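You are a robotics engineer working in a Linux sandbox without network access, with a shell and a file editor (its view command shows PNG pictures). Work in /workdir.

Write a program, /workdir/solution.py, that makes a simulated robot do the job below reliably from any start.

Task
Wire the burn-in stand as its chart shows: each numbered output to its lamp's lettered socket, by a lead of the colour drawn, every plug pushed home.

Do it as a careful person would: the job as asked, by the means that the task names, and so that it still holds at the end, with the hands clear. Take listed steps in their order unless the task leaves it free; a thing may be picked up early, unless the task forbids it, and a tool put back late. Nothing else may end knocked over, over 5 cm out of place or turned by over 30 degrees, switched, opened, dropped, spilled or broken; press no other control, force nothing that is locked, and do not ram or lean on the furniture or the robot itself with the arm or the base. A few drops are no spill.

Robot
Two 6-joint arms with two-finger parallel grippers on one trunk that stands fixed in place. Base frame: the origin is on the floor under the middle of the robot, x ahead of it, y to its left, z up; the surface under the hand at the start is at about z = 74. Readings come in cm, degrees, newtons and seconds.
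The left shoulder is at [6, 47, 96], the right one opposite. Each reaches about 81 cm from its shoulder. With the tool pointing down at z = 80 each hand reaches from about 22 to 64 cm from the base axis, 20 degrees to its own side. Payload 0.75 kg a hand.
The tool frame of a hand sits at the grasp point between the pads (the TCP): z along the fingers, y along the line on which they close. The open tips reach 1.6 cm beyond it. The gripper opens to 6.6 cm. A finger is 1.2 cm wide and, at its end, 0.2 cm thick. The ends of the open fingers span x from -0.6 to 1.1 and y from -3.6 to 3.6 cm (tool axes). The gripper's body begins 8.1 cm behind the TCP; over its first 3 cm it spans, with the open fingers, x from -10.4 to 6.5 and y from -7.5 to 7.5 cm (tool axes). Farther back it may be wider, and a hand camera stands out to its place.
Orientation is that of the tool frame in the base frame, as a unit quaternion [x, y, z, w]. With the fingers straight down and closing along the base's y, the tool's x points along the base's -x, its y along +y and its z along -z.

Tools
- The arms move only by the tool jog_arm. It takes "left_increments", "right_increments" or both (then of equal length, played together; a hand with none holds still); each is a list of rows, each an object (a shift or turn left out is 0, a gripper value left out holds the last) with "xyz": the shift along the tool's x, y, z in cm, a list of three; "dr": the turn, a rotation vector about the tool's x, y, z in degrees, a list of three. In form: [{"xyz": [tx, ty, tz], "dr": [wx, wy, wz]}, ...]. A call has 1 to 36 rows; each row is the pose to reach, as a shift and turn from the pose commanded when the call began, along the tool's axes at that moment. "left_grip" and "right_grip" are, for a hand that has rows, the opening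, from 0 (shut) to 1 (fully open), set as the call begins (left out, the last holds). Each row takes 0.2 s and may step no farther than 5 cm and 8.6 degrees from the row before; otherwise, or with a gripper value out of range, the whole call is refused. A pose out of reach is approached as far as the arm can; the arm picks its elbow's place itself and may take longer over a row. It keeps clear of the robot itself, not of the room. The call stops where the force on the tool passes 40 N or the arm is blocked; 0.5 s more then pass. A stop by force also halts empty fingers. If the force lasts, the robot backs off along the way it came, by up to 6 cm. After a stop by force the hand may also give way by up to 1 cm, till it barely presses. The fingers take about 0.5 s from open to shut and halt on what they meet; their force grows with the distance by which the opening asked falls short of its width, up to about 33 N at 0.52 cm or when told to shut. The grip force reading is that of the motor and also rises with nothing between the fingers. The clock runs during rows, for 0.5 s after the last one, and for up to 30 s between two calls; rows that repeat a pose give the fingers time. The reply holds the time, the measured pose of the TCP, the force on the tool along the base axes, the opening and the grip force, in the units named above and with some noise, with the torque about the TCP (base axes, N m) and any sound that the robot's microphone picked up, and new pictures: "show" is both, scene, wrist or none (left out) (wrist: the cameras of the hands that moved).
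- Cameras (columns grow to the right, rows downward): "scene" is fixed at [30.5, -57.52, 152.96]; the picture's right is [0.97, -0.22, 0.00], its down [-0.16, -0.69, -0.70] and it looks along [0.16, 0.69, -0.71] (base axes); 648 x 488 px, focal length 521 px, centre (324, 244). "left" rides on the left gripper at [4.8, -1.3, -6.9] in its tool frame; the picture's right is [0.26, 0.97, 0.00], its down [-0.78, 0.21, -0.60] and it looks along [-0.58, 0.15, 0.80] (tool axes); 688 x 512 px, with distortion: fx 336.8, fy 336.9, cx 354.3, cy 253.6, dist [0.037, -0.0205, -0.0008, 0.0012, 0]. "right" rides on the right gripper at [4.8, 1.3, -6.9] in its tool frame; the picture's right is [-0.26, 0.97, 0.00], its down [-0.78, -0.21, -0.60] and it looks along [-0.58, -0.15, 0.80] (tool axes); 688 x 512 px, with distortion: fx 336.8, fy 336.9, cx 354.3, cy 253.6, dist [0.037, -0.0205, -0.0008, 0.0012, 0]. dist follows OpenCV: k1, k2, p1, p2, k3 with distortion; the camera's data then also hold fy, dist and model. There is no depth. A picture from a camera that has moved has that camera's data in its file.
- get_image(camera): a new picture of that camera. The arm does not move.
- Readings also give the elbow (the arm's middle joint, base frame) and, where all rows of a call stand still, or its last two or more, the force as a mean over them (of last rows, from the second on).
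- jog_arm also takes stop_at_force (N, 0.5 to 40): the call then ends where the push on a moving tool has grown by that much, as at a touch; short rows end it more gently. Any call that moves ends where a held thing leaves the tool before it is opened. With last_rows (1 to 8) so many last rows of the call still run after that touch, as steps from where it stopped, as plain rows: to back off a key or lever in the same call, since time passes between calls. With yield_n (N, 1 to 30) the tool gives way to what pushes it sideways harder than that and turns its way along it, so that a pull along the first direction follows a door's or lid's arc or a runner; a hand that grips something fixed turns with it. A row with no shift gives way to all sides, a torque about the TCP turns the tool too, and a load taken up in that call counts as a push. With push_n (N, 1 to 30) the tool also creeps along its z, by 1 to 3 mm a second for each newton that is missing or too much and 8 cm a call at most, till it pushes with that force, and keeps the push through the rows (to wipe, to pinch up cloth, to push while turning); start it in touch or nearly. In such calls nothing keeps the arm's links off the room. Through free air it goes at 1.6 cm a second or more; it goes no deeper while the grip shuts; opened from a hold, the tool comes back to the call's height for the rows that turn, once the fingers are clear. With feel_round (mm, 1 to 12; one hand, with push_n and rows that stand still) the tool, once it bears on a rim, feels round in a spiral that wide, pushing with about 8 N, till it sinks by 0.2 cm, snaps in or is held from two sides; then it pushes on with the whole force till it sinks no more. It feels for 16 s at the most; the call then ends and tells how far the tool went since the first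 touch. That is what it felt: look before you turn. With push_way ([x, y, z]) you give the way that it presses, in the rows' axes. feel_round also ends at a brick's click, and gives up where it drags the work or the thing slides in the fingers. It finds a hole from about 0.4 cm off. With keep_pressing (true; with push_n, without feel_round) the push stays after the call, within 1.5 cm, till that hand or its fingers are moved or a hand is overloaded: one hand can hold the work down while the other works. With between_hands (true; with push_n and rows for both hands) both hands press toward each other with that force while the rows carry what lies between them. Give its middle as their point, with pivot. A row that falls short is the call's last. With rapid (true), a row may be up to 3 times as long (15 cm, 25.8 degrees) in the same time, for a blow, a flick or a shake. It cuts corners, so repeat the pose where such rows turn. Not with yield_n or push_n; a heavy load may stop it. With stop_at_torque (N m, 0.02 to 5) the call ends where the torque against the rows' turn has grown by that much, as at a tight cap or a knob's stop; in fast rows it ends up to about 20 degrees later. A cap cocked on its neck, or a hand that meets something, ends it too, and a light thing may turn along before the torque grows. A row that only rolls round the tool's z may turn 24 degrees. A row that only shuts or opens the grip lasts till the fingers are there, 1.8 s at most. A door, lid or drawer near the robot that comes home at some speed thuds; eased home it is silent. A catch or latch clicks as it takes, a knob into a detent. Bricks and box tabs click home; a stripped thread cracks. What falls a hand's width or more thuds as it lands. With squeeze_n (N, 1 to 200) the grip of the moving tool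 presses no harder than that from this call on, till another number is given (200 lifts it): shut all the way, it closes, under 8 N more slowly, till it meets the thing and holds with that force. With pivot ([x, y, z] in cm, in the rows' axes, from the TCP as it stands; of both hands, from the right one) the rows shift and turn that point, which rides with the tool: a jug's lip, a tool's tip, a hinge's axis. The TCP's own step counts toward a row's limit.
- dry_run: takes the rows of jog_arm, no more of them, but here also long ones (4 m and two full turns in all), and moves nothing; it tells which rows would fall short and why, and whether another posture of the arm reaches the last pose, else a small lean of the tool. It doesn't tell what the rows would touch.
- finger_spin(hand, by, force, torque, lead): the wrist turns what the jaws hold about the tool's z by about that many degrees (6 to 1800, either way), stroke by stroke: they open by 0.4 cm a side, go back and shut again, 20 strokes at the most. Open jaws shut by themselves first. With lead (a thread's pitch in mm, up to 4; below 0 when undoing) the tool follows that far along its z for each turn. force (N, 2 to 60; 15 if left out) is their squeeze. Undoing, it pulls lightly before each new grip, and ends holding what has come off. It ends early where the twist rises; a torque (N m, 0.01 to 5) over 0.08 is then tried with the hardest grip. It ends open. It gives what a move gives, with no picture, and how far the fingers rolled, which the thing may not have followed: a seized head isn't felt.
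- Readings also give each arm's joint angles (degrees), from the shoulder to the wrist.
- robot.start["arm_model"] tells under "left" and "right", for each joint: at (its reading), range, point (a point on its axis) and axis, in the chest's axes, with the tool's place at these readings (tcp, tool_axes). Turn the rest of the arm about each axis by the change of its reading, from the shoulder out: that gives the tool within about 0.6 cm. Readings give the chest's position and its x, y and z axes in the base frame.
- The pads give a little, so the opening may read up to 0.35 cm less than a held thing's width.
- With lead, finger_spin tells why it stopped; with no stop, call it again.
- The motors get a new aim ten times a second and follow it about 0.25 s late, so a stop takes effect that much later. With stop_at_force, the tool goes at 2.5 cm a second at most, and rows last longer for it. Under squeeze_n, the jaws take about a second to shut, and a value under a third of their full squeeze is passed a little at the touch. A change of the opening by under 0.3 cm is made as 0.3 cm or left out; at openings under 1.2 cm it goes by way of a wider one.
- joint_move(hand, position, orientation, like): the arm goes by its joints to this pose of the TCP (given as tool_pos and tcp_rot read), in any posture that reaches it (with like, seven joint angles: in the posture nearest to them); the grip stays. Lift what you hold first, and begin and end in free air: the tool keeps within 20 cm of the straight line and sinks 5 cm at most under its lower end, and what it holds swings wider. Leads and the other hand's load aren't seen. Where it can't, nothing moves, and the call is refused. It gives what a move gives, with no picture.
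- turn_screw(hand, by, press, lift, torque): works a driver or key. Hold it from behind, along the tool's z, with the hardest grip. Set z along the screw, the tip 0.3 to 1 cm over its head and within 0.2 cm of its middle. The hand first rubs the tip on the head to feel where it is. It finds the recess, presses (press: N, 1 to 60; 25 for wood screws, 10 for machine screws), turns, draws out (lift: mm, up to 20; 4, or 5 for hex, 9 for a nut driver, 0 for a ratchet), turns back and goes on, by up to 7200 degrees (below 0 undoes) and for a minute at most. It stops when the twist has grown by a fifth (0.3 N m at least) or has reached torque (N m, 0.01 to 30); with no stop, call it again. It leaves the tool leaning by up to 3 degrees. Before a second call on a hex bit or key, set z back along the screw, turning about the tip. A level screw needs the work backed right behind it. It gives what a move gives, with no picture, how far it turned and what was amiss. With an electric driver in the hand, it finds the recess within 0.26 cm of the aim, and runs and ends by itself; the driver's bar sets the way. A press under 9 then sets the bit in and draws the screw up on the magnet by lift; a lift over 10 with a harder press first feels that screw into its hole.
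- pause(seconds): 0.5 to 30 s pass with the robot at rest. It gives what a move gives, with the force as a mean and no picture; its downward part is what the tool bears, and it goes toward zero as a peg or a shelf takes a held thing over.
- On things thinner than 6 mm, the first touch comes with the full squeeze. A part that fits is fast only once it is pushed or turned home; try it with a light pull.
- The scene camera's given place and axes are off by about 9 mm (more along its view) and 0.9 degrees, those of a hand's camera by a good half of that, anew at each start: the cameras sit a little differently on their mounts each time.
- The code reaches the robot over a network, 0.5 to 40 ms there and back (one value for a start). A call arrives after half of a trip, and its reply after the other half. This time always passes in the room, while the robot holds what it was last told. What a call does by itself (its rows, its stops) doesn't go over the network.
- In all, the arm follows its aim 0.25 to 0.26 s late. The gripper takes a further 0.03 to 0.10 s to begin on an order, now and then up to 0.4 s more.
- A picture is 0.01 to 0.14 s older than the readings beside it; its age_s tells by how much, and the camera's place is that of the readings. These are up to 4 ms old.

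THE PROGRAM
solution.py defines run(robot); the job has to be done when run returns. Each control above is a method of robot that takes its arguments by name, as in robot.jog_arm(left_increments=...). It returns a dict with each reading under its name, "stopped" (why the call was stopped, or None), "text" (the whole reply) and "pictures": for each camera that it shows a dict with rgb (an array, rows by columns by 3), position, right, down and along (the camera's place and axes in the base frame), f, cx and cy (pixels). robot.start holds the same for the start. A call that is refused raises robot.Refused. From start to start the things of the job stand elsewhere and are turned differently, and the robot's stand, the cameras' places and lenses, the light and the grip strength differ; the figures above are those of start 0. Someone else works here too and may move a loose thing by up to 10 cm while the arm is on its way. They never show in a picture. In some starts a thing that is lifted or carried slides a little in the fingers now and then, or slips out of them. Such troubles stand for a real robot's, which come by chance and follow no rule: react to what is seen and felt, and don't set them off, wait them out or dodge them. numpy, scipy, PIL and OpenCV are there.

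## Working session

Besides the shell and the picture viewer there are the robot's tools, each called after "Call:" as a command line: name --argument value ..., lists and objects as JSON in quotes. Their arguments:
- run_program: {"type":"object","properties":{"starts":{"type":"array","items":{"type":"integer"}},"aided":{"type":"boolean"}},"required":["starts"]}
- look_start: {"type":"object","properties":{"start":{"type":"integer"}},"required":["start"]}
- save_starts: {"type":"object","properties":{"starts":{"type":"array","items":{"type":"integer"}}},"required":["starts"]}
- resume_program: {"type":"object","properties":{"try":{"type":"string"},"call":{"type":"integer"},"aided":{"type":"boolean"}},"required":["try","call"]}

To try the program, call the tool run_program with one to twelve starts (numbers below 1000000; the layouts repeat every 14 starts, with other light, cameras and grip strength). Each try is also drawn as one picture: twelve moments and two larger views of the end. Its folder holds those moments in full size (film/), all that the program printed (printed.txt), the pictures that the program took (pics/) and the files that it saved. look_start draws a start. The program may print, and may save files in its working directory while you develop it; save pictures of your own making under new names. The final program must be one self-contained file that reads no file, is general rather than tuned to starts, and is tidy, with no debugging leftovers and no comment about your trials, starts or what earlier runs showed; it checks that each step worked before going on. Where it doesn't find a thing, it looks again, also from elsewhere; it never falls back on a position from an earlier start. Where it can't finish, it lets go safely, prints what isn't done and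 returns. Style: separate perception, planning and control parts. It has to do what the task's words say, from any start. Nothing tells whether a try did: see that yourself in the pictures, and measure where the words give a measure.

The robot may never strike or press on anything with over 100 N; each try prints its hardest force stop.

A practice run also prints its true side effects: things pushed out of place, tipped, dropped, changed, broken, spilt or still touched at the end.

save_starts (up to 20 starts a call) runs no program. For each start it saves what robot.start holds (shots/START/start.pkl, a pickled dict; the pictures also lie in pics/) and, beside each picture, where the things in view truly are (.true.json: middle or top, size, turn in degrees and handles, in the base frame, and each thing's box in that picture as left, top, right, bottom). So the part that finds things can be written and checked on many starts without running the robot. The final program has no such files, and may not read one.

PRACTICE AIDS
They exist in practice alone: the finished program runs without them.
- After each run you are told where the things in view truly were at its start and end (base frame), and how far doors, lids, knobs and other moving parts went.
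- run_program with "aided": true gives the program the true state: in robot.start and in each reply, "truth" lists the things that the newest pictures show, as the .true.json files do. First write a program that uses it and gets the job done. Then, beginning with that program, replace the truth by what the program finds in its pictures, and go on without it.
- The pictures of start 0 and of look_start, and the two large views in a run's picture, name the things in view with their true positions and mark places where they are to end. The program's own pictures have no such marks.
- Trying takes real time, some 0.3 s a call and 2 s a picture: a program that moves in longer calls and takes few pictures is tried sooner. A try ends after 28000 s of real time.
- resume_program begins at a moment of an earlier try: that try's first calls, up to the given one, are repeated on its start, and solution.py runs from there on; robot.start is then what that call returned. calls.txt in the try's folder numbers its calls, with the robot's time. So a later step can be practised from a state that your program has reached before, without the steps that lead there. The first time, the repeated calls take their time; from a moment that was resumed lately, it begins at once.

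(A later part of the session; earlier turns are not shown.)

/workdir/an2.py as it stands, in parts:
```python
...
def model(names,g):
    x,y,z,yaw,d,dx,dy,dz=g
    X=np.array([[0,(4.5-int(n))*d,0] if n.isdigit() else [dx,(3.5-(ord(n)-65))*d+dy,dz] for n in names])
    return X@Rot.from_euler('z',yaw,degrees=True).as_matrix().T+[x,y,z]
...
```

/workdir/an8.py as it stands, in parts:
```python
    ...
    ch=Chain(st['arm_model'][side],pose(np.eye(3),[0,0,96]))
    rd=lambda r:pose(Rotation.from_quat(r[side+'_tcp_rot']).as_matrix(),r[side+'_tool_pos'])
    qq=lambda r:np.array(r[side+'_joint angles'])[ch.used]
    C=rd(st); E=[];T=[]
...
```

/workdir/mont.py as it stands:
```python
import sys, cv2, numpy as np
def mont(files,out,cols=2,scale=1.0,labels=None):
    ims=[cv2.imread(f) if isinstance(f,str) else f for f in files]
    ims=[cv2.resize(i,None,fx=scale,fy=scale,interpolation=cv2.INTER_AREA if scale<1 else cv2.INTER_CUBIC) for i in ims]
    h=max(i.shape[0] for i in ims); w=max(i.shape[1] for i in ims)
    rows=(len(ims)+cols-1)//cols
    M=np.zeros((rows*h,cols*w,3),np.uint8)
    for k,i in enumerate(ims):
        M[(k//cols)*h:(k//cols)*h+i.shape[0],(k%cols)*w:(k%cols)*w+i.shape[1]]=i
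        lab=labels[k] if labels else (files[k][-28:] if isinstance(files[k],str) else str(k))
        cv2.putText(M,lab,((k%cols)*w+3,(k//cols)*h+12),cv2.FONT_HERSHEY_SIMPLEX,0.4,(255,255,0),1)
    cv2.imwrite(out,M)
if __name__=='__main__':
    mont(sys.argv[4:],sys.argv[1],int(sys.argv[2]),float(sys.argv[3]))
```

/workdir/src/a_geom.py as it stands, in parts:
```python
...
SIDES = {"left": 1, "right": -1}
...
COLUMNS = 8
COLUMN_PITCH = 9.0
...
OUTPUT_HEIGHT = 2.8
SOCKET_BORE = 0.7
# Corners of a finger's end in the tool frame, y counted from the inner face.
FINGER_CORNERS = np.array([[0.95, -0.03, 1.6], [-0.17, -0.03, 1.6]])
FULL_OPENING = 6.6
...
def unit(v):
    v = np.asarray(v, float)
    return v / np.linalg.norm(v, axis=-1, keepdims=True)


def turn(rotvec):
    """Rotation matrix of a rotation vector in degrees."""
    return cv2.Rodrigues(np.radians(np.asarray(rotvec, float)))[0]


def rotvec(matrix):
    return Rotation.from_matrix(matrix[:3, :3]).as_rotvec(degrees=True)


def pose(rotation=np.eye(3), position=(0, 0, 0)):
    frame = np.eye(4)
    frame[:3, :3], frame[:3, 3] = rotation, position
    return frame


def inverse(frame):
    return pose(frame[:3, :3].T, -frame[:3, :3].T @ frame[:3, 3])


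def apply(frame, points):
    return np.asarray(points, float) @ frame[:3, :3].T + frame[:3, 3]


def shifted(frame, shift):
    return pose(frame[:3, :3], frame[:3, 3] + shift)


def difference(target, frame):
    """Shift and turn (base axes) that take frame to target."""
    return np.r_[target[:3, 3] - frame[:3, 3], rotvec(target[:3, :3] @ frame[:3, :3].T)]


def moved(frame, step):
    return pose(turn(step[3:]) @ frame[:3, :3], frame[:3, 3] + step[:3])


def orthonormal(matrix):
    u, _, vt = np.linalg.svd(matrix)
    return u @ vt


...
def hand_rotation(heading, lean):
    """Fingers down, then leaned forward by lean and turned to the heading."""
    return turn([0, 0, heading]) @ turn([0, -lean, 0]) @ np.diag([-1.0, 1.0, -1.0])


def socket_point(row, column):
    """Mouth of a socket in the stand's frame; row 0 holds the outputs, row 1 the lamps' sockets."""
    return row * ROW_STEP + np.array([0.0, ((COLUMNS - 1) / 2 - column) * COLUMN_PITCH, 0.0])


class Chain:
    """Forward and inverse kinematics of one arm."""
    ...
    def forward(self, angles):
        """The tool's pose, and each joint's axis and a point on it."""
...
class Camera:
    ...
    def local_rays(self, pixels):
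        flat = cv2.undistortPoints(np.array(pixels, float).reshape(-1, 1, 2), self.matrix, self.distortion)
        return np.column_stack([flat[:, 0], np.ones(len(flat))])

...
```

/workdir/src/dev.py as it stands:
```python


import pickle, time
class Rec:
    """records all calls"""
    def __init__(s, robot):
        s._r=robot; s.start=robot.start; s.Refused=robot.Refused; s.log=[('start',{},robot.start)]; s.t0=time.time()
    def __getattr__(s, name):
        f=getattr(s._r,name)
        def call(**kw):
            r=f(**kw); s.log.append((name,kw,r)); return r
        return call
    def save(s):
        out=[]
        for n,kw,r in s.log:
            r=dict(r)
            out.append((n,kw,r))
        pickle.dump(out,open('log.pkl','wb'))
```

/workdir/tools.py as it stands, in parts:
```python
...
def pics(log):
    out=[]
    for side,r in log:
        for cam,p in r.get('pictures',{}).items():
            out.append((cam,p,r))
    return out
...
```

```bash
cd /workdir; cat > src/b_calib.py <<'E'


# ---------------------------------------------------------------- perception: stand and calibration

def find_dots(rgb):
    """Dark round spots on a light ground: rows of column, row and half-length in pixels."""
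    grey = rgb.astype(np.float32).mean(2)
    disc = cv2.getStructuringElement(cv2.MORPH_ELLIPSE, (33, 33))
    ground = cv2.morphologyEx(cv2.GaussianBlur(grey, (0, 0), 0.7), cv2.MORPH_CLOSE, disc)
    dark = (grey < 0.62 * ground) & (ground > 45)
    count, labels, stats, _ = cv2.connectedComponentsWithStats(dark.astype(np.uint8))
    dots = []
    for label in range(1, count):
        x, y, w, h, area = stats[label]
        inside = min(x, y) >= 3 and x + w + 3 <= grey.shape[1] and y + h + 3 <= grey.shape[0]
        if area < 5 or max(w, h) > 40 or not inside:
            continue
        window = np.s_[y - 2:y + h + 2, x - 2:x + w + 2]
        spot = labels[window] == label
        spread = np.linalg.eigvalsh(np.cov(np.nonzero(spot), bias=True) + np.eye(2) / 12)
        if area < 0.95 * 4 * np.pi * np.sqrt(spread.prod()) or spread[1] > 5 * spread[0]:
            continue
        weight = np.clip(0.85 - grey[window] / ground[window], 0, 1) * ndimage.binary_dilation(spot, np.ones((3, 3)))
        row, column = ndimage.center_of_mass(weight)
        dots.append((x - 2 + column, y - 2 + row, 2 * np.sqrt(spread[1])))
    return np.array(dots).reshape(-1, 3)


def match_dots(camera, dots, points, slack):
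    """Pairs points with dots, for a camera whose aim may be off by slack degrees.

    Returns the indices of the points, their pixels and the camera pose that fits them, or None.
    """
    if len(dots) < 3:
        return None
    local = apply(inverse(camera.pose), points)
    expected, seen = unit(local), unit(camera.local_rays(dots[:, :2]))
    bore = 2 * dots[None, :, 2] * local[:, 2:] / camera.matrix[0, 0]
    near = expected @ seen.T > np.cos(np.radians(slack))
    pairs = np.argwhere(near & (np.abs(bore / SOCKET_BORE - 1.1) < 0.4))
    best_score, best = 0.0, []
    for (i, j), (k, m) in itertools.combinations(pairs, 2):
        if i == k or j == m:
            continue
        a, b = expected[[i, k]], seen[[j, m]]
        aim = orthonormal(b.T @ a + np.outer(np.cross(*b), np.cross(*a)))
        if np.linalg.norm(rotvec(aim)) > slack:
            continue
        miss = np.degrees(np.linalg.norm(expected[pairs[:, 0]] @ aim.T - seen[pairs[:, 1]], axis=1))
        chosen = {pairs[n, 0]: n for n in np.argsort(-miss) if miss[n] < 1.5}
        score = sum(2 - miss[n] for n in chosen.values())
        if score > best_score:
            best_score, best = score, [pairs[n] for n in chosen.values()]
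    while len(best) >= 3:
        index, pixels = [i for i, _ in best], dots[[j for _, j in best], :2]

        def residuals(step):
            error = camera.pixels(apply(inverse(moved(camera.pose, step)), points[index])) - pixels
            return np.r_[np.nan_to_num(error.ravel(), nan=99) / 0.08, step[:3] / (0.25 * slack), step[3:] / (0.5 * slack)]

        fit = least_squares(residuals, np.zeros(6), method="lm")
        error = 0.08 * np.linalg.norm(fit.fun[:-6].reshape(-1, 2), axis=1)
        if error.max() < 0.3 and np.abs(fit.fun[-6:]).max() < 2.5:
            return index, pixels, moved(camera.pose, fit.x)
        best.pop(int(error.argmax()))
    return None


def finger_edge(grey, start, end, outward, reach):
    """The straight edge of a dark finger near the line start-end, as a line in homogeneous pixels."""
    normal = unit([start[1] - end[1], end[0] - start[0]])
    normal = normal * np.sign(normal @ outward)
    offsets = np.arange(-reach, reach + 0.1, 0.25)
    along = np.linspace(0.15, 0.85, 24)[:, None] * (end - start) + start
    grid = along[:, None] + offsets[None, :, None] * normal
    profile = ndimage.map_coordinates(grey, [grid[..., 1], grid[..., 0]], order=1, mode="nearest")
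    slope = np.clip(ndimage.gaussian_filter1d(profile, 3, axis=1, order=1), 0, None)
    found = along + offsets[slope.argmax(1), None] * normal
    dx, dy, x, y = cv2.fitLine(found.astype(np.float32), cv2.DIST_L1, 0, 0.01, 0.01).ravel()
    return np.array([-dy, dx, dy * x - dx * y])


def find_finger_corners(cameras, mount, opening):
    """Pixels of the end corners of both open fingers, from pictures with changing backgrounds."""
    grey = np.max([camera.rgb for camera in cameras], 0).astype(np.float32).mean(2)
    camera = cameras[0]
    outlines = []
    for sign in (-1, 1):
        near, far = (FINGER_CORNERS + [0, opening / 2, 0]) * [1, sign, 1]
        outline = np.array([near + [0.8, sign * 1.0, -3.0], near, far, far + [-0.6, 0, -3.0]])
        outlines.append(camera.pixels(apply(inverse(mount), outline)))
    found = []
    for outline in outlines:
        inner = outline.mean(0)
        normals = []
        for a, b in zip(outline, outline[1:]):
            normal = unit([a[1] - b[1], b[0] - a[0]])
            normals.append(normal * np.sign(normal @ (a - inner)))
        spots = np.concatenate([a + np.linspace(0.1, 0.9, 8)[:, None] * (b - a) for a, b in zip(outline, outline[1:])])
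        across = np.repeat(normals, 8, axis=0)
        shifts = np.mgrid[-45:46:1.5, -45:46:1.5].reshape(2, -1).T
        sides = [ndimage.map_coordinates(grey, np.moveaxis((spots + side * across)[None] + shifts[:, None], -1, 0)[::-1],
                                         order=1, mode="nearest") for side in (3, -3)]
        outline = outline + shifts[np.mean(np.log(sides[0] + 5) - np.log(sides[1] + 5), 1).argmax()]
        lines = [finger_edge(grey, a, b, normal, 9) for a, b, normal in zip(outline, outline[1:], normals)]
        for first, second in zip(lines, lines[1:]):
            corner = np.cross(first, second)
            found.append(corner[:2] / corner[2])
    return np.array(found)


class Calibration:
    """The stand's place and each arm's joint and camera offsets, fitted to all sightings of sockets."""

    ARM_SPREAD = np.r_[1.0, 1.0, 1.0, 3.0, 3.0, 5.0, [0.4] * 3, [0.5] * 3]

    def __init__(self):
        self.place = None
        self.errors = {side: np.zeros(12) for side in SIDES}
        self.sightings = {side: [] for side in SIDES}
        self.fingers = {}
        self.middle = 0.0

    @staticmethod
    def stand_pose(place):
        return pose(turn([0, 0, place[3]]), place[:3])

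    @property
    def stand(self):
        return self.stand_pose(self.place)

    @property
    def table(self):
        return self.place[2] - OUTPUT_HEIGHT

    def socket(self, row, column):
        return apply(self.stand, socket_point(row, column))

    def offsets(self, side):
        return self.errors[side][:6]

    @staticmethod
    def true_poses(errors, axes, points, read_poses):
        """True camera poses for a stack of readings."""
        frames = read_poses @ pose(turn(errors[9:]), errors[6:9])
        for j in reversed(range(6)):
            joint = np.tile(np.eye(4), (len(frames), 1, 1))
            joint[:, :3, :3] = Rotation.from_rotvec(axes[:, j] * errors[j], degrees=True).as_matrix()
            joint[:, :3, 3] = points[:, j] - np.einsum("nij,nj->ni", joint[:, :3, :3], points[:, j])
            frames = joint @ frames
        return frames

    def aim(self, view):
        """Sets the pose of a hand's picture to the best estimate."""
        view.pose = self.true_poses(self.errors[view.side], view.axes[None], view.points[None], view.read_pose[None])[0]

    def mount(self, view):
        """The true pose of a hand's camera in the tool frame."""
        errors = self.errors[view.side]
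        return view.read_mount @ pose(turn(errors[9:]), errors[6:9])

    def search(self, view, table):
        """First guess of the stand's place, up to whole columns; True if the socket rows were seen."""
        dots = find_dots(view.rgb)
        lattice = np.array([socket_point(row, column) for row in (0, 1) for column in range(-6, COLUMNS + 6)])
        best = None
        for x, y in itertools.product(np.arange(44.0, 62.0, 3.0), np.arange(0.0, COLUMN_PITCH, 3.0)):
            place = np.array([x, y, table + OUTPUT_HEIGHT, 0.0])
            match = match_dots(view, dots, lattice + place[:3], 12.0)
            if match is None or min(np.bincount(np.array(match[0]) * 2 // len(lattice), minlength=2)) < 2:
                continue
            step = difference(match[2], view.pose)
            rank = (len(match[0]), -np.linalg.norm(step[:3]))
            if best is None or rank > best[0]:
                best = rank, place - np.r_[step[:2], 0, 0]
        if best is not None and best[0][0] >= 5:
            self.place = best[1]
        return self.place is not None

    def add(self, view, slack, spare_columns=0):
        """Takes in the sockets that a picture shows; returns how many."""
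        self.aim(view)
        names = [(row, column) for row in (0, 1) for column in range(-spare_columns, COLUMNS + spare_columns)]
        points = np.array([socket_point(*name) for name in names])
        match = match_dots(view, find_dots(view.rgb), apply(self.stand, points), slack)
        if match is None or (slack > 3 and len(match[0]) < 4):
            return 0
        self.sightings[view.side].append((view, np.array(names)[match[0]], match[1]))
        return len(match[0])

    def columns_seen(self):
        return sorted({int(column) for side in SIDES for _, names, _ in self.sightings[side] for _, column in names})

    def renumber(self, first):
        """Makes the given column the stand's first."""
        self.place[:3] = apply(self.stand, [0, -first * COLUMN_PITCH, 0])
        for side in SIDES:
            for _, names, _ in self.sightings[side]:
                names[:, 1] -= first

    def solve(self):
        data = {}
        for side, sightings in self.sightings.items():
            if sightings:
                views = [view for view, _, _ in sightings]
                data[side] = (views[0], np.array([v.axes for v in views]), np.array([v.points for v in views]),
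                              np.array([v.read_pose for v in views]),
                              np.concatenate([[n] * len(s[1]) for n, s in enumerate(sightings)]),
                              np.array([socket_point(*name) for s in sightings for name in s[1]]),
                              np.concatenate([s[2] for s in sightings]))
        start = np.concatenate([self.place] + [self.errors[side] for side in SIDES])

        def residuals(values):
            parts = [(values[:4] - start[:4]) / 5.0]
            for side, errors in zip(SIDES, values[4:].reshape(2, 12)):
                parts.append(errors / self.ARM_SPREAD)
                if side not in data:
                    continue
                lens, axes, points, read_poses, which, sockets, pixels = data[side]
                frames = self.true_poses(errors, axes, points, read_poses)[which]
                offsets = apply(self.stand_pose(values[:4]), sockets) - frames[:, :3, 3]
                parts.append((lens.pixels(np.einsum("nij,ni->nj", frames[:, :3, :3], offsets)) - pixels).ravel() / 0.6)
                if side in self.fingers:
                    view, corners, seen = self.fingers[side]
                    mount = view.read_mount @ pose(turn(errors[9:]), errors[6:9])
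                    parts.append((view.pixels(apply(inverse(mount), corners)) - seen).ravel() / 0.8)
            return np.nan_to_num(np.concatenate(parts), nan=99.0)

        fit = least_squares(residuals, start, loss="soft_l1", f_scale=2.0, max_nfev=30)
        self.place = fit.x[:4]
        self.errors = dict(zip(SIDES, fit.x[4:].reshape(2, 12)))
        return fit

    def add_fingers(self, views, opening):
        corners = np.concatenate([(FINGER_CORNERS + [0, opening / 2, 0]) * [1, sign, 1] for sign in (-1, 1)])
        self.fingers[views[0].side] = views[0], corners, find_finger_corners(views, views[0].read_mount, opening)


class HandView(Camera):
    """A picture of a hand's camera, with the arm's posture when it was taken."""

    def __init__(self, reply, side, chain):
        super().__init__(reply["pictures"][side])
        self.side = side
        self.opening = reply[side + "_width"]
        _, self.axes, self.points = chain.forward(np.array(reply[side + "_joint angles"])[chain.used])
        self.read_mount = inverse(read_tool(reply, side)) @ self.read_pose


def read_tool(reply, side):
    return pose(Rotation.from_quat(reply[side + "_tcp_rot"]).as_matrix(), reply[side + "_tool_pos"])
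E
cat > an9.py <<'E'
import sys,pickle,time
exec(open('src/a_geom.py').read()+open('src/b_calib.py').read())
np.set_printoptions(precision=2,suppress=True,linewidth=170)
for run in ['004_start0','004_start14']:
    log=pickle.load(open(f'runs/{run}/log.pkl','rb'))
    st=log[0][1]
    ch={s:Chain(st['arm_model'][s],pose(np.eye(3),[0,0,96])) for s in SIDES}
    V={s:[HandView(r,s,ch[s]) for _,r in log[2:] if s in r.get('pictures',{})][5:] for s in SIDES}
    C=Calibration(); t=time.time()
    print(C.search(V['left'][1],74),C.place,time.time()-t)
    for s in SIDES:
        for k,v in enumerate(V[s][1:]):
            n=C.add(v,10 if k<2 else 3,6)
            if k<3: C.solve()
    print(C.columns_seen()); C.renumber(C.columns_seen()[0])
    f=C.solve(); print(C.place,C.errors,f.cost,len(f.fun),time.time()-t)
    for s in SIDES:
        C.add_fingers(V[s][:6],V[s][0].opening); print(C.fingers[s][2].ravel())
    f=C.solve(); print(C.place,C.errors,f.cost)
    for s in SIDES:
        v,c,seen=C.fingers[s]; print((v.pixels(apply(inverse(C.mount(v)),c))-seen).ravel())
E
python3 an9.py
```

```text
False None 0.06116080284118652Traceback (most recent call last):
  File "/workdir/an9.py", line 13, in <module>
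    n=C.add(v,10 if k<2 else 3,6)
  File "<string>", line 358, in add
  File "<string>", line 303, in stand
  File "<string>", line 299, in stand_pose
TypeError: 'NoneType' object is not subscriptable
```

```bash
cd /workdir; sed -i "s/    print(C.search(V\['left'\]\[1\],74),C.place,time.time()-t)/    print([ (len(find_dots(v.rgb)),C.search(v,74)) for v in V['left'][1:6] if C.place is None],C.place,time.time()-t)/" an9.py; python3 an9.py
```

```text
[(2, False), (2, False), (2, False), (3, False), (8, True)] [51.23  6.35 76.8   0.  ] 0.574150800704956
[2, 4, 5, 6, 7]
[ 50.35 -10.9   76.58   0.82] {'left': array([ 0., -0.,  0., -0.,  0., -0.,  0.,  0.,  0., -0.,  0., -0.]), 'right': array([-0.07,  0.27,  0.  ,  2.69, -1.17, -5.64,  0.07,  0.09,  0.01, -0.04,  0.06, -0.13])} 37.15789720994921 492 5.071348428726196
[222.13 153.8  221.23 189.5  450.12 211.27 436.02 239.43]
[235.34 211.13 250.92 239.58 466.49 149.8  468.79 186.4 ]
[ 50.32 -10.91  76.68   0.88] {'left': array([ 0., -0.,  0.,  0., -0., -0.,  0.,  0., -0.,  0.,  0.,  0.]), 'right': array([-0.  ,  0.27,  0.01,  2.69, -1.16, -6.46,  0.1 ,  0.21, -0.  , -0.  , -0.42,  0.53])} 49.9910509406058
[17.79 -1.09 16.35  1.52 20.34 -1.43 17.69  1.42]
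[-0.03 -1.61  1.59  0.8  -1.23  0.17 -0.52  2.2 ]
[(3, False), (3, False), (3, False), (3, False), (8, True)] [51.51  6.76 76.8   0.  ] 0.7787535190582275
[2, 3, 4, 5, 6, 7]
[ 50.34 -10.98  76.6    0.84] {'left': array([-0., -0., -0., -0., -0.,  0.,  0., -0.,  0., -0., -0.,  0.]), 'right': array([-0.05,  0.22,  0.04,  2.73, -1.16, -6.2 ,  0.43, -0.45,  0.54,  0.38,  0.07, -0.02])} 28.44762367283684 484 5.624419689178467
[235.81 166.95 232.56 203.31 459.76 223.64 445.23 251.14]
[215.51 230.77 233.19 260.01 457.87 170.21 459.96 207.27]
[ 50.34 -10.92  76.73   0.87] {'left': array([-0.,  0., -0., -0., -0.,  0., -0., -0., -0., -0., -0.,  0.]), 'right': array([-0.  ,  0.19,  0.03,  2.74, -1.15, -6.56,  0.52, -0.33,  0.52,  0.39, -0.16,  0.24])} 40.49535698107364
[  3.17 -12.92   4.14 -10.57  12.68 -12.21  10.14  -8.51]
[ 0.26 -1.18  1.74  0.98 -0.96 -0.03  0.52  2.2 ]
```

```bash
cd /workdir; cat > an9.py <<'E'
import sys,pickle,time
exec(open('src/a_geom.py').read()+open('src/b_calib.py').read())
np.set_printoptions(precision=2,suppress=True,linewidth=170)
for run in ['004_start0','004_start14']:
    log=pickle.load(open(f'runs/{run}/log.pkl','rb'))
    st=log[0][1]
    ch={s:Chain(st['arm_model'][s],pose(np.eye(3),[0,0,96])) for s in SIDES}
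    V={s:[HandView(r,s,ch[s]) for _,r in log[2:] if s in r.get('pictures',{})][5:] for s in SIDES}
    C=Calibration(); t=time.time()
    [C.search(v,74) for v in V['left'][1:6] if C.place is None]
    for s in SIDES:
        ns=[]
        for k,v in enumerate(V[s][1:]):
            few=len(C.sightings[s])<3
            n=C.add(v,10 if few else 3,6); ns.append(n)
            if few and n: C.solve()
        print(ns)
    print(C.columns_seen()); C.renumber(C.columns_seen()[0])
    f=C.solve(); print(C.place,C.errors,f.cost,len(f.fun),time.time()-t)
    for s in SIDES:
        C.add_fingers(V[s][:6],V[s][0].opening)
    for k in range(2):
      for s in SIDES:
        v,c,seen=C.fingers[s]; m=C.mount(v); d=v.local_rays(seen)@m[:3,:3].T
        print((m[:3,3]+d*((1.6-m[2,3])/d[:,2:]))[:,:2].ravel())
      f=C.solve(); print(C.place,C.errors,f.cost)
E
python3 an9.py
```

```text
[0, 0, 0, 0, 7, 7, 6, 8, 8, 8, 8, 5, 7, 7, 5, 4, 5, 4, 4, 5, 7, 5, 5, 5, 5, 8, 6, 6, 5, 5, 5, 5, 4, 7, 7, 8, 8, 8, 8, 6, 7, 5, 6, 6, 6, 6, 5]
[6, 6, 6, 6, 5, 6, 6, 4, 4, 4, 4, 3, 5, 5, 5, 5, 5, 5, 5, 5, 6, 6, 6, 6, 5, 5, 5, 5, 5, 5, 5, 5, 5, 5, 5, 6, 6, 6, 6, 3, 5, 4, 3, 3, 3, 3, 5]
[0, 1, 2, 3, 4, 5, 6, 7]
[51.17  6.09 76.81 -0.28] {'left': array([-0.6 ,  0.08, -0.21,  2.65, -2.18,  2.22,  0.6 , -0.03, -0.12, -0.18,  0.28, -0.08]), 'right': array([-1.24,  0.21,  0.02,  2.69, -1.13, -5.68,  0.01,  0.3 , -0.05,  0.  ,  0.07, -0.12])} 116.86471143593252 1016 5.015712261199951
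[ 0.98 -3.12 -0.08 -3.12  0.95  3.37 -0.08  3.38]
[ 0.78 -3.38 -0.26 -3.37  0.92  3.27 -0.15  3.27]
[51.22  6.05 76.8  -0.32] {'left': array([-0.69,  0.17, -0.27,  2.69, -2.18,  2.04,  0.49, -0.02, -0.13, -0.18,  0.32, -0.17]), 'right': array([-1.31,  0.14,  0.05,  2.71, -1.13, -6.43,  0.08,  0.24, -0.02, -0.03, -0.36,  0.44])} 146.34990544284227
[ 0.94 -3.23 -0.12 -3.22  0.92  3.28 -0.11  3.28]
[ 0.87 -3.32 -0.16 -3.33  0.93  3.28 -0.13  3.27]
[51.22  6.05 76.8  -0.32] {'left': array([-0.69,  0.17, -0.27,  2.69, -2.18,  2.04,  0.49, -0.02, -0.13, -0.18,  0.32, -0.17]), 'right': array([-1.31,  0.14,  0.05,  2.71, -1.13, -6.43,  0.08,  0.24, -0.02, -0.03, -0.36,  0.44])} 146.34978719463626
[0, 0, 0, 0, 7, 6, 6, 8, 8, 8, 8, 4, 8, 8, 6, 6, 6, 6, 4, 6, 8, 5, 5, 5, 5, 7, 6, 6, 5, 5, 5, 5, 4, 7, 8, 9, 9, 9, 8, 6, 7, 4, 7, 7, 8, 8, 6]
[7, 7, 7, 7, 5, 5, 7, 4, 4, 4, 4, 3, 5, 6, 5, 5, 4, 4, 5, 5, 7, 6, 6, 6, 6, 7, 6, 5, 5, 5, 5, 5, 5, 6, 6, 5, 6, 6, 6, 3, 5, 4, 0, 0, 0, 0, 4]
[0, 1, 2, 3, 4, 5, 6, 7]
[51.22  5.97 76.85 -0.35] {'left': array([-0.48,  0.04, -0.21,  2.67, -2.17,  2.48,  0.23, -0.27, -0.18,  0.36,  0.59,  0.01]), 'right': array([-1.28,  0.14,  0.06,  2.72, -1.12, -6.2 ,  0.37, -0.24,  0.48,  0.42,  0.11, -0.04])} 100.84977299247625 1042 5.421217918395996
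[ 1.04 -3.09 -0.05 -3.12  0.97  3.3  -0.05  3.3 ]
[ 0.84 -3.45 -0.21 -3.45  0.9   3.16 -0.15  3.14]
[51.29  6.   76.85 -0.36] {'left': array([-0.6 ,  0.13, -0.25,  2.71, -2.17,  2.17,  0.14, -0.23, -0.2 ,  0.38,  0.69, -0.19]), 'right': array([-1.35,  0.06,  0.08,  2.77, -1.11, -6.56,  0.49, -0.3 ,  0.5 ,  0.36, -0.1 ,  0.17])} 140.30315944603768
[ 0.97 -3.17 -0.13 -3.19  0.92  3.25 -0.11  3.26]
[ 0.89 -3.31 -0.16 -3.32  0.92  3.26 -0.12  3.23]
[51.29  6.   76.85 -0.36] {'left': array([-0.6 ,  0.13, -0.25,  2.71, -2.17,  2.17,  0.14, -0.23, -0.2 ,  0.38,  0.69, -0.19]), 'right': array([-1.35,  0.06,  0.08,  2.77, -1.11, -6.56,  0.49, -0.3 ,  0.5 ,  0.36, -0.1 ,  0.17])} 140.30306924998078
```

```bash
cd /workdir; python3 - <<'E'
import re
s=open('src/a_geom.py').read()
s=s.replace("[[0.95, -0.03, 1.6], [-0.17, -0.03, 1.6]]","[[0.92, -0.03, 1.6], [-0.13, -0.03, 1.6]]")
open('src/a_geom.py','w').write(s)
s=open('src/b_calib.py').read()
s=s.replace("[0.4] * 3, [0.5] * 3]","[0.4] * 3, [0.5] * 3, [0.1] * 3]").replace("np.zeros(12) for side","np.zeros(15) for side").replace("reshape(2, 12)","reshape(2, 15)")
s=s.replace("frames = read_poses @ pose(turn(errors[9:]), errors[6:9])","frames = read_poses @ pose(turn(errors[9:12]), errors[6:9])")
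s=s.replace('''        errors = self.errors[view.side]
        return view.read_mount @ pose(turn(errors[9:]), errors[6:9])
''','''        return self.true_mount(self.errors[view.side], view)

    @staticmethod
    def true_mount(errors, view):
        return shifted(view.read_mount @ pose(turn(errors[9:12]), errors[6:9]), -errors[12:])

    def finger_shift(self, side):
        """Where the fingers' frame lies in the tool frame of the arm's model."""
        return pose(position=self.errors[side][12:])
''')
s=s.replace("mount = view.read_mount @ pose(turn(errors[9:]), errors[6:9])","mount = self.true_mount(errors, view)")
open('src/b_calib.py','w').write(s)
E
cat > src/e_arm.py <<'E'


# ---------------------------------------------------------------- control

class Arm:
    """One arm, commanded by true poses: it makes up for joint offsets and joint friction."""

    def __init__(self, robot, side, calibration):
        self.robot, self.side, self.calibration = robot, side, calibration
        chest = pose(position=np.round(robot.start["chest position"], 1))
        self.chain = Chain(robot.start["arm_model"][side], chest)
        self.play = np.array([0.35, 0.75, 0.65, 0.35, 0.35, 0.4])
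        self.lag = np.zeros(6)
        self.take(robot.start)

    def take(self, reply):
        """Reads the arm's state, refining the coarse joint readings by the finer pose reading."""
        self.reply = reply
        coarse = np.array(reply[self.side + "_joint angles"], float)[self.chain.used]
        tool, jacobian = self.chain.jacobian(coarse)
        weights = np.r_[[1 / 0.01] * 3, [1 / 0.05] * 3]
        system = np.vstack([jacobian * weights[:, None], np.eye(6) / 0.04])
        error = np.r_[difference(read_tool(reply, self.side), tool) * weights, np.zeros(6)]
        self.read_angles = coarse + np.linalg.lstsq(system, error, rcond=None)[0]

    @property
    def angles(self):
        return self.read_angles + self.calibration.offsets(self.side)

    @property
    def tool(self):
        return self.tool_at(self.angles)

    @property
    def opening(self):
        return self.reply[self.side + "_width"]

    @property
    def force(self):
        return np.array(self.reply[self.side + "_wrist_force"], float)

    def tool_at(self, angles):
        return self.chain.forward(angles)[0] @ self.calibration.finger_shift(self.side)

    def solve(self, tool, seed):
        return self.chain.solve(tool @ inverse(self.calibration.finger_shift(self.side)), seed)

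    def send(self, commands, opening=None, **options):
        """Plays joint commands (true angles) as rows of one call."""
        offsets = self.calibration.offsets(self.side)
        origin = inverse(self.chain.forward(self.read_angles + self.lag)[0])
        steps = [origin @ self.chain.forward(command - offsets)[0] for command in commands]
        options[self.side + "_increments"] = [{"xyz": step[:3, 3].tolist(), "dr": rotvec(step).tolist()} for step in steps]
        if opening is not None:
            options[self.side + "_grip"] = float(np.clip(opening / FULL_OPENING, 0, 1))
        self.take(self.robot.jog_arm(**options))
        self.lag = commands[-1] - self.angles
        return self.reply

    def follow(self, path, hold=1, **options):
        """Goes through postures, leading each joint by its play in the way that it turns."""
        commands, previous, lead = [], self.angles, self.lag.copy()
        for angles in path:
            lead = np.where(np.abs(angles - previous) > 0.01, self.play * np.sign(angles - previous), lead)
            commands.append(angles + lead)
            previous = angles
        commands += [commands[-1]] * hold
        for first in range(0, len(commands), 36):
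            last = first + 36 >= len(commands)
            self.send(commands[first:first + 36], **{k: v for k, v in options.items() if last or k != "show"})
            self.lag = np.clip(self.lag, -self.play, self.play)
            if self.reply["stopped"]:
                break
        return self.reply

    def line(self, target, pace=2.5):
        """Postures along the straight way to a pose, easing in at its end; None if it can't be followed."""
        start, angles = self.tool, self.angles
        step = difference(target, start)
        count = int(np.ceil(max(np.linalg.norm(step[:3]) / pace, np.linalg.norm(step[3:]) / (2 * pace), 1)))
        shares = np.r_[np.arange(1, count) / count, 1 - np.array([0.35, 0.1, 0]) / count]
        path = []
        for share in shares:
            angles = self.solve(moved(start, step * share), angles)
            if angles is None:
                return None
            path.append(angles)
        return path

    def move(self, target, pace=2.5, **options):
        return self.follow(self.line(target, pace), **options)

    def settle(self, target, tolerance=0.05, tries=3):
        """Creeps the last bit to a pose."""
        for _ in range(tries):
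            error = difference(target, self.tool)
            if np.linalg.norm(error[:3]) < tolerance and np.linalg.norm(error[3:]) < 1.0:
                break
            goal = self.solve(target, self.angles)
            self.follow([self.angles + share * (goal - self.angles) for share in (0.5, 1.0)])

    def stay(self, rows=1, **options):
        return self.send([self.angles + self.lag] * rows, **options)

    def view(self):
        """The newest picture of this hand's camera."""
        view = HandView(self.reply, self.side, self.chain)
        self.calibration.aim(view)
        return view

    def look(self):
        self.stay(show="wrist")
        return self.view()

    def gauge_play(self):
        """Measures each joint's play by a small slow swing."""
        middle, ends = self.angles, []
        for sign in (1, -1, 1):
            start = self.angles + self.lag
            self.send([start + (middle + sign * 2.0 - start) * share for share in (0.3, 0.6, 0.8, 0.92, 1, 1)])
            ends.append(self.lag)
        self.play = np.clip((ends[0] + ends[2] - 2 * ends[1]) / 4, 0.1, 1.5)
        self.lag = self.play.copy()
E
cat > exp4.py <<'E'

np.set_printoptions(precision=2,suppress=True,linewidth=170)
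def note(*a):
    print(*a,file=NOTES,flush=True)
def survey(robot):
    global NOTES
    NOTES=open('notes.txt','w')
    C=Calibration(); arms={s:Arm(robot,s,C) for s in SIDES}
    for s,sg in SIDES.items():
        arms[s].move(pose(hand_rotation(0,20),[30,32*sg,104]),opening=6.6)
    for s,sg in SIDES.items():
        A=arms[s]; views=[]
        for x,y,z,h,l,r in [(34,16,96,0,30,0),(38,28,92,15,25,0),(40,8,88,-20,35,0),(40,20,86,10,40,0),(36,26,90,-25,25,0),(34,12,98,10,10,0)]:
            A.move(pose(hand_rotation(h*sg,l),[x,y*sg,z]),show='wrist')
            v=A.view(); views.append(v)
            if C.place is None: C.search(v,74)
            if C.place is not None:
                n=C.add(v,10 if len(C.sightings[s])<3 else 4,6); note(s,n)
                if n: C.solve()
        A.move(pose(hand_rotation(0,55),[34,22*sg,104]),show='wrist'); views.append(A.view())
        C.add_fingers(views,A.opening)
        A.move(pose(hand_rotation(0,30),[40,20*sg,90]))
        A.gauge_play(); note('play',A.play)
        A.move(pose(hand_rotation(0,20),[28,34*sg,104]))
    note(C.columns_seen()); C.renumber(C.columns_seen()[0]); C.solve(); note(C.place,C.errors)
    return C,arms
def run(robot):
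    robot=Rec(robot)
    try: exp(robot)
    finally: robot.save()
def exp(robot):
    C,arms=survey(robot)
    A=arms['left']
    lean=35
    def rep(tag,T=None):
        note(tag,'t',A.reply['time'],A.tool[:3,3],'err',None if T is None else difference(T,A.tool),'q',A.angles,'F',A.force,'w',A.opening,A.reply['left_grip_force'],A.reply['stopped'])
    # red plug at 39.2,21.5
    def grasp(x,y,h):
        Rh=hand_rotation(h,lean)
        tip=np.array([x,y,C.table+0.15])-turn([0,0,h])@[0.2,0,0]
        T=pose(Rh,tip-Rh@[0.92,0,1.6])
        A.move(shifted(T,[0,0,7]),opening=3.0,show='wrist'); rep('hover',shifted(T,[0,0,7]))
        A.move(shifted(T,[0,0,1.5]),show='wrist'); rep('near',shifted(T,[0,0,1.5]))
        A.move(T,pace=0.5); rep('down',T); A.settle(T); rep('settled',T)
        A.look()
        A.stay(4,opening=0,show='wrist'); rep('shut',T)
        return T
    T=grasp(39.2,21.5,0)
    A.move(shifted(T,[0,0,5]),show='both'); rep('lifted')
    plug=inverse(T)@pose(np.eye(3),[39.2+2.3,21.5,C.table+0.65])
    S=C.stand@pose(position=socket_point(0,1))
    for d in (4,1.5,0.4):
        G=S@pose(position=[-d,0,0])@inverse(plug)
        A.move(G,pace=2 if d>2 else 0.6); rep('pre',G); A.settle(G); rep('pre settled',G); A.look()
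    note(len(robot.log)-1)
    way=(A.tool[:3,:3].T@C.stand[:3,0]).tolist()
    r=A.stay(5,push_n=20,push_way=way,feel_round=4,show='both'); rep('pushed',G); note(r['text'])
    A.lag=np.zeros(6)
    A.stay(3,opening=3,show='both'); rep('opened',G)
    A.move(shifted(A.tool,[-2,0,5]),show='both'); rep('away')
    A.move(pose(hand_rotation(0,5),[32,22,96]),show='both'); note([t for t in A.reply['truth'] if 'red' in t['name']])
E
cat src/a_geom.py src/b_calib.py src/e_arm.py src/dev.py exp4.py > solution.py
```

```text
(no output)
```

Call:
run_program --starts '[0]' --aided true

```text
start 0: the program ran to its end; ended at 112 s after 54 calls; force stops 0; side effects: none; picture: runs/006_start0/film.png
truly, at the start (base frame, cm): red lead middle [30.0, 19.2, 74.3]; red plug middle [39.2, 21.5, 74.6], turned -90.0 degrees; red plug middle [39.2, 16.9, 74.6], turned -90.0 degrees; yellow lead middle [26.1, 29.4, 74.3]; yellow plug middle [35.5, 31.0, 74.6], turned -94.0 degrees; yellow plug middle [35.2, 26.4, 74.6], turned -94.0 degrees; yellow lead middle [29.3, -17.2, 74.4]; yellow plug middle [38.4, -14.8, 74.7], turned -90.0 degrees; yellow plug middle [38.7, -19.5, 74.6], turned -91.0 degrees; red lead middle [28.6, 37.7, 74.3]; red plug middle [35.4, 44.4, 74.6], turned -59.0 degrees; red plug middle [37.7, 40.5, 74.6], turned -59.0 degrees; yellow lead middle [35.9, 14.0, 74.3]; yellow plug middle [45.5, 15.9, 74.6], turned -102.0 degrees; yellow plug middle [44.6, 11.4, 74.6], turned -102.0 degrees; red lead middle [33.3, 1.1, 74.3]
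truly, at the end (base frame, cm): red lead middle [36.6, 26.2, 75.4]; red plug middle [49.2, 28.8, 77.0], turned -90.0 degrees; red plug middle [39.5, 17.2, 74.7], turned -112.0 degrees; yellow lead middle [26.1, 29.4, 74.3]; yellow plug middle [35.5, 31.0, 74.7], turned -94.0 degrees; yellow plug middle [35.2, 26.4, 74.6], turned -94.0 degrees; yellow lead middle [29.3, -17.2, 74.4]; yellow plug middle [38.4, -14.8, 74.7], turned -90.0 degrees; yellow plug middle [38.7, -19.5, 74.6], turned -91.0 degrees; red lead middle [28.6, 37.7, 74.3]; red plug middle [35.4, 44.4, 74.6], turned -59.0 degrees; red plug middle [37.7, 40.5, 74.6], turned -59.0 degrees; yellow lead middle [35.9, 14.0, 74.3]; yellow plug middle [45.5, 15.8, 74.6], turned -98.0 degrees; yellow plug middle [44.6, 11.4, 74.6], turned -102.0 degrees; red lead middle [33.3, 1.1, 74.3]
```

```bash
cd /workdir; cat runs/006_start0/notes.txt | grep -v "^right_\|^chest"; python3 mont.py tmp/m1.png 4 0.72 $(ls runs/006_start0/pics/*left.png | tail -12)
```

```text
left 9
left 6
left 8
left 6
left 7
left 5
play [0.24 0.54 0.46 0.35 0.1  0.1 ]
right 8
right 0
right 8
right 5
right 5
right 6
play [0.28 0.57 0.37 0.3  0.1  0.1 ]
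[0, 1, 2, 3, 4, 5, 6, 7]
[51.05  6.11 76.71 -0.32] {'left': array([-0.53, -0.02,  0.11,  2.61, -2.39,  2.21,  0.55,  0.01, -0.1 , -0.15,  0.41, -0.19,  0.03,  0.11,  0.06]), 'right': array([-1.14,  0.28,  0.01,  2.81, -1.04, -6.66,  0.07,  0.25, -0.09, -0.1 , -0.47,  0.7 , -0.02, -0.01, -0.1 ])}
hover t 70.8 [39.14 21.39 83.28] err [-0.31  0.11 -0.39  0.2   0.12  0.04] q [ 49.85  17.18 123.49 -62.22  29.62 102.89] F [-1.1  2.   1.5] w 3.0 0.0 None
near t 72.5 [39.21 21.13 77.82] err [-0.38  0.37 -0.43  0.28  0.29 -0.04] q [ 50.1   26.56 123.37 -78.89  26.67 122.  ] F [-1.   1.2  0.9] w 3.0 0.0 None
down t 74.4 [39.   21.04 75.99] err [-0.16  0.46 -0.1   0.53  0.31  0.15] q [ 50.36  29.68 123.39 -85.4   26.12 129.4 ] F [-1.1  0.8  1.2] w 3.0 0.0 None
settled t 77.7 [38.88 21.53 75.94] err [-0.04 -0.03 -0.04 -0.29  0.11  0.3 ] q [ 50.14  29.47 123.98 -85.19  26.32 128.62] F [ 0.4 -0.7 -2. ] w 3.0 0.1 None
shut t 79.9 [38.84 21.53 75.96] err [-0.01 -0.03 -0.06 -0.13 -0.25  0.36] q [ 49.99  29.3  124.   -84.58  25.91 127.92] F [ 0.9 -0.3  0. ] w 1.18 33.2 None
lifted t 81.5 [38.97 21.41 80.88] err None q [ 50.02  20.89 124.21 -69.59  27.82 112.13] F [-0.6 -0.5 -2.6] w 1.18 33.2 None
pre t 83.6 [44.53 28.36 78.3 ] err [-0.02  0.29 -0.25 -0.03 -0.19  1.1 ] q [ 34.27  24.58 125.59 -91.23  18.05 119.18] F [-2.6  0.1  1.6] w 1.18 32.8 None
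pre settled t 86.9 [44.44 28.58 77.98] err [ 0.07  0.06  0.06  0.16 -0.2   0.04] q [ 34.26  25.03 125.82 -92.56  18.45 121.63] F [ 2.1 -2.2 -2.4] w 1.18 32.9 None
pre t 89.7 [47.07 28.53 78.16] err [-0.06  0.1  -0.12  0.45  0.    0.03] q [ 31.83  26.99 120.95 -86.49  17.12 113.13] F [-2.1  0.9  1.5] w 1.18 33.8 None
pre settled t 93.5 [46.97 28.62 77.98] err [ 0.04  0.01  0.07 -0.09 -0.06  0.09] q [ 31.99  27.24 121.03 -86.7   17.53 113.2 ] F [ 1.2 -1.6 -2.5] w 1.18 33.0 None
pre t 95.7 [47.99 28.58 78.11] err [ 0.12  0.05 -0.06  0.37 -0.21 -0.44] q [ 31.1   27.94 118.92 -82.38  17.08 108.63] F [-7.   2.6  5.1] w 1.18 33.2 None
pre settled t 99.0 [48.02 28.55 78.08] err [ 0.09  0.07 -0.03 -0.35 -0.08  0.31] q [ 31.22  28.09 118.82 -82.69  17.32 108.01] F [-15.3   4.2   9.7] w 1.18 33.6 None
50
pushed t 106.5 [49.09 28.59 78.45] err [-0.98  0.03 -0.41 -0.38 -6.53  1.2 ] q [ 28.65  28.47 112.93 -45.19  18.13  67.82] F [-1.8  0.6  1.9] w 1.18 33.3 stopped in row 5 (left hand): it sank and bears again, or is held from two sides; the commanded pose is now the measured one
time: 106.5
left_tool_pos: [48.98, 28.93, 78.57]
left_tcp_rot: [0.052, 0.967, 0.029, 0.246]
left_wrist_force: [-1.8, 0.6, 1.9]
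left_mean force: [-13.54, 2.65, 4.48]
left_wrist_torque: [-0.07, 0.01, 0.04]
left_width: 1.18
left_grip_force: 33.3
left_joint angles: [29.2, 28.5, 0.0, 112.8, -47.8, 20.5, 65.6]
left_elbow: [23.1, 37.5, 119.5]
left joints allow a turn about the tool's z of: [240.0, -110.0]
the left tool went since the first touch: [1.05, 0.0, 0.34]
heard: snap
stopped in row 5 (left hand): it sank and bears again, or is held from two sides; the commanded pose is now the measured one
opened t 107.8 [49.04 28.49 78.43] err [-0.93  0.14 -0.38 -0.41 -6.66  1.76] q [ 28.68  28.47 112.93 -44.5   17.94  66.7 ] F [0.  0.3 0.1] w 3.0 0.0 None
away t 109.6 [46.9  28.54 83.13] err None q [ 30.12  19.28 116.54 -34.9   22.96  57.79] F [ 2.8 -0.8 -2. ] w 3.0 0.1 None
[{'name': 'red lead', 'centre': [36.6, 26.2, 75.4], 'corners': [[31.0, 27.5, 75.0], [37.6, 18.0, 74.6], [47.1, 28.8, 77.0], [34.4, 30.2, 75.3]], 'top_z': 77.0}, {'name': 'red plug', 'centre': [49.2, 28.8, 77.0], 'size': [1.3, 1.3, 4.6], 'yaw': -90.0, 'tilt': 90, 'foot_top_z': [76.3, 77.7]}, {'name': 'red plug', 'centre': [39.5, 17.2, 74.7], 'size': [1.3, 1.3, 4.6], 'yaw': -112.0, 'tilt': 90, 'foot_top_z': [74.0, 75.3]}, {'name': 'red lead', 'centre': [28.6, 37.7, 74.3], 'corners': [[22.9, 36.2, 74.2], [25.0, 33.1, 74.2], [36.0, 39.4, 74.6], [33.6, 43.4, 74.6]], 'top_z': 74.7}, {'name': 'red plug', 'centre': [35.4, 44.4, 74.6], 'size': [1.3, 1.3, 4.6], 'yaw': -59.0, 'tilt': 90, 'foot_top_z': [74.0, 75.3]}, {'name': 'red plug', 'centre': [37.7, 40.5, 74.6], 'size': [1.3, 1.3, 4.6], 'yaw': -59.0, 'tilt': 90, 'foot_top_z': [74.0, 75.3]}, {'name': 'red lead', 'centre': [33.3, 1.1, 74.3], 'corners': [[27.5, 1.8, 74.2], [27.8, -1.5, 74.2], [40.7, -0.1, 74.6], [40.0, 4.5, 74.6]], 'top_z': 74.7}]
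```

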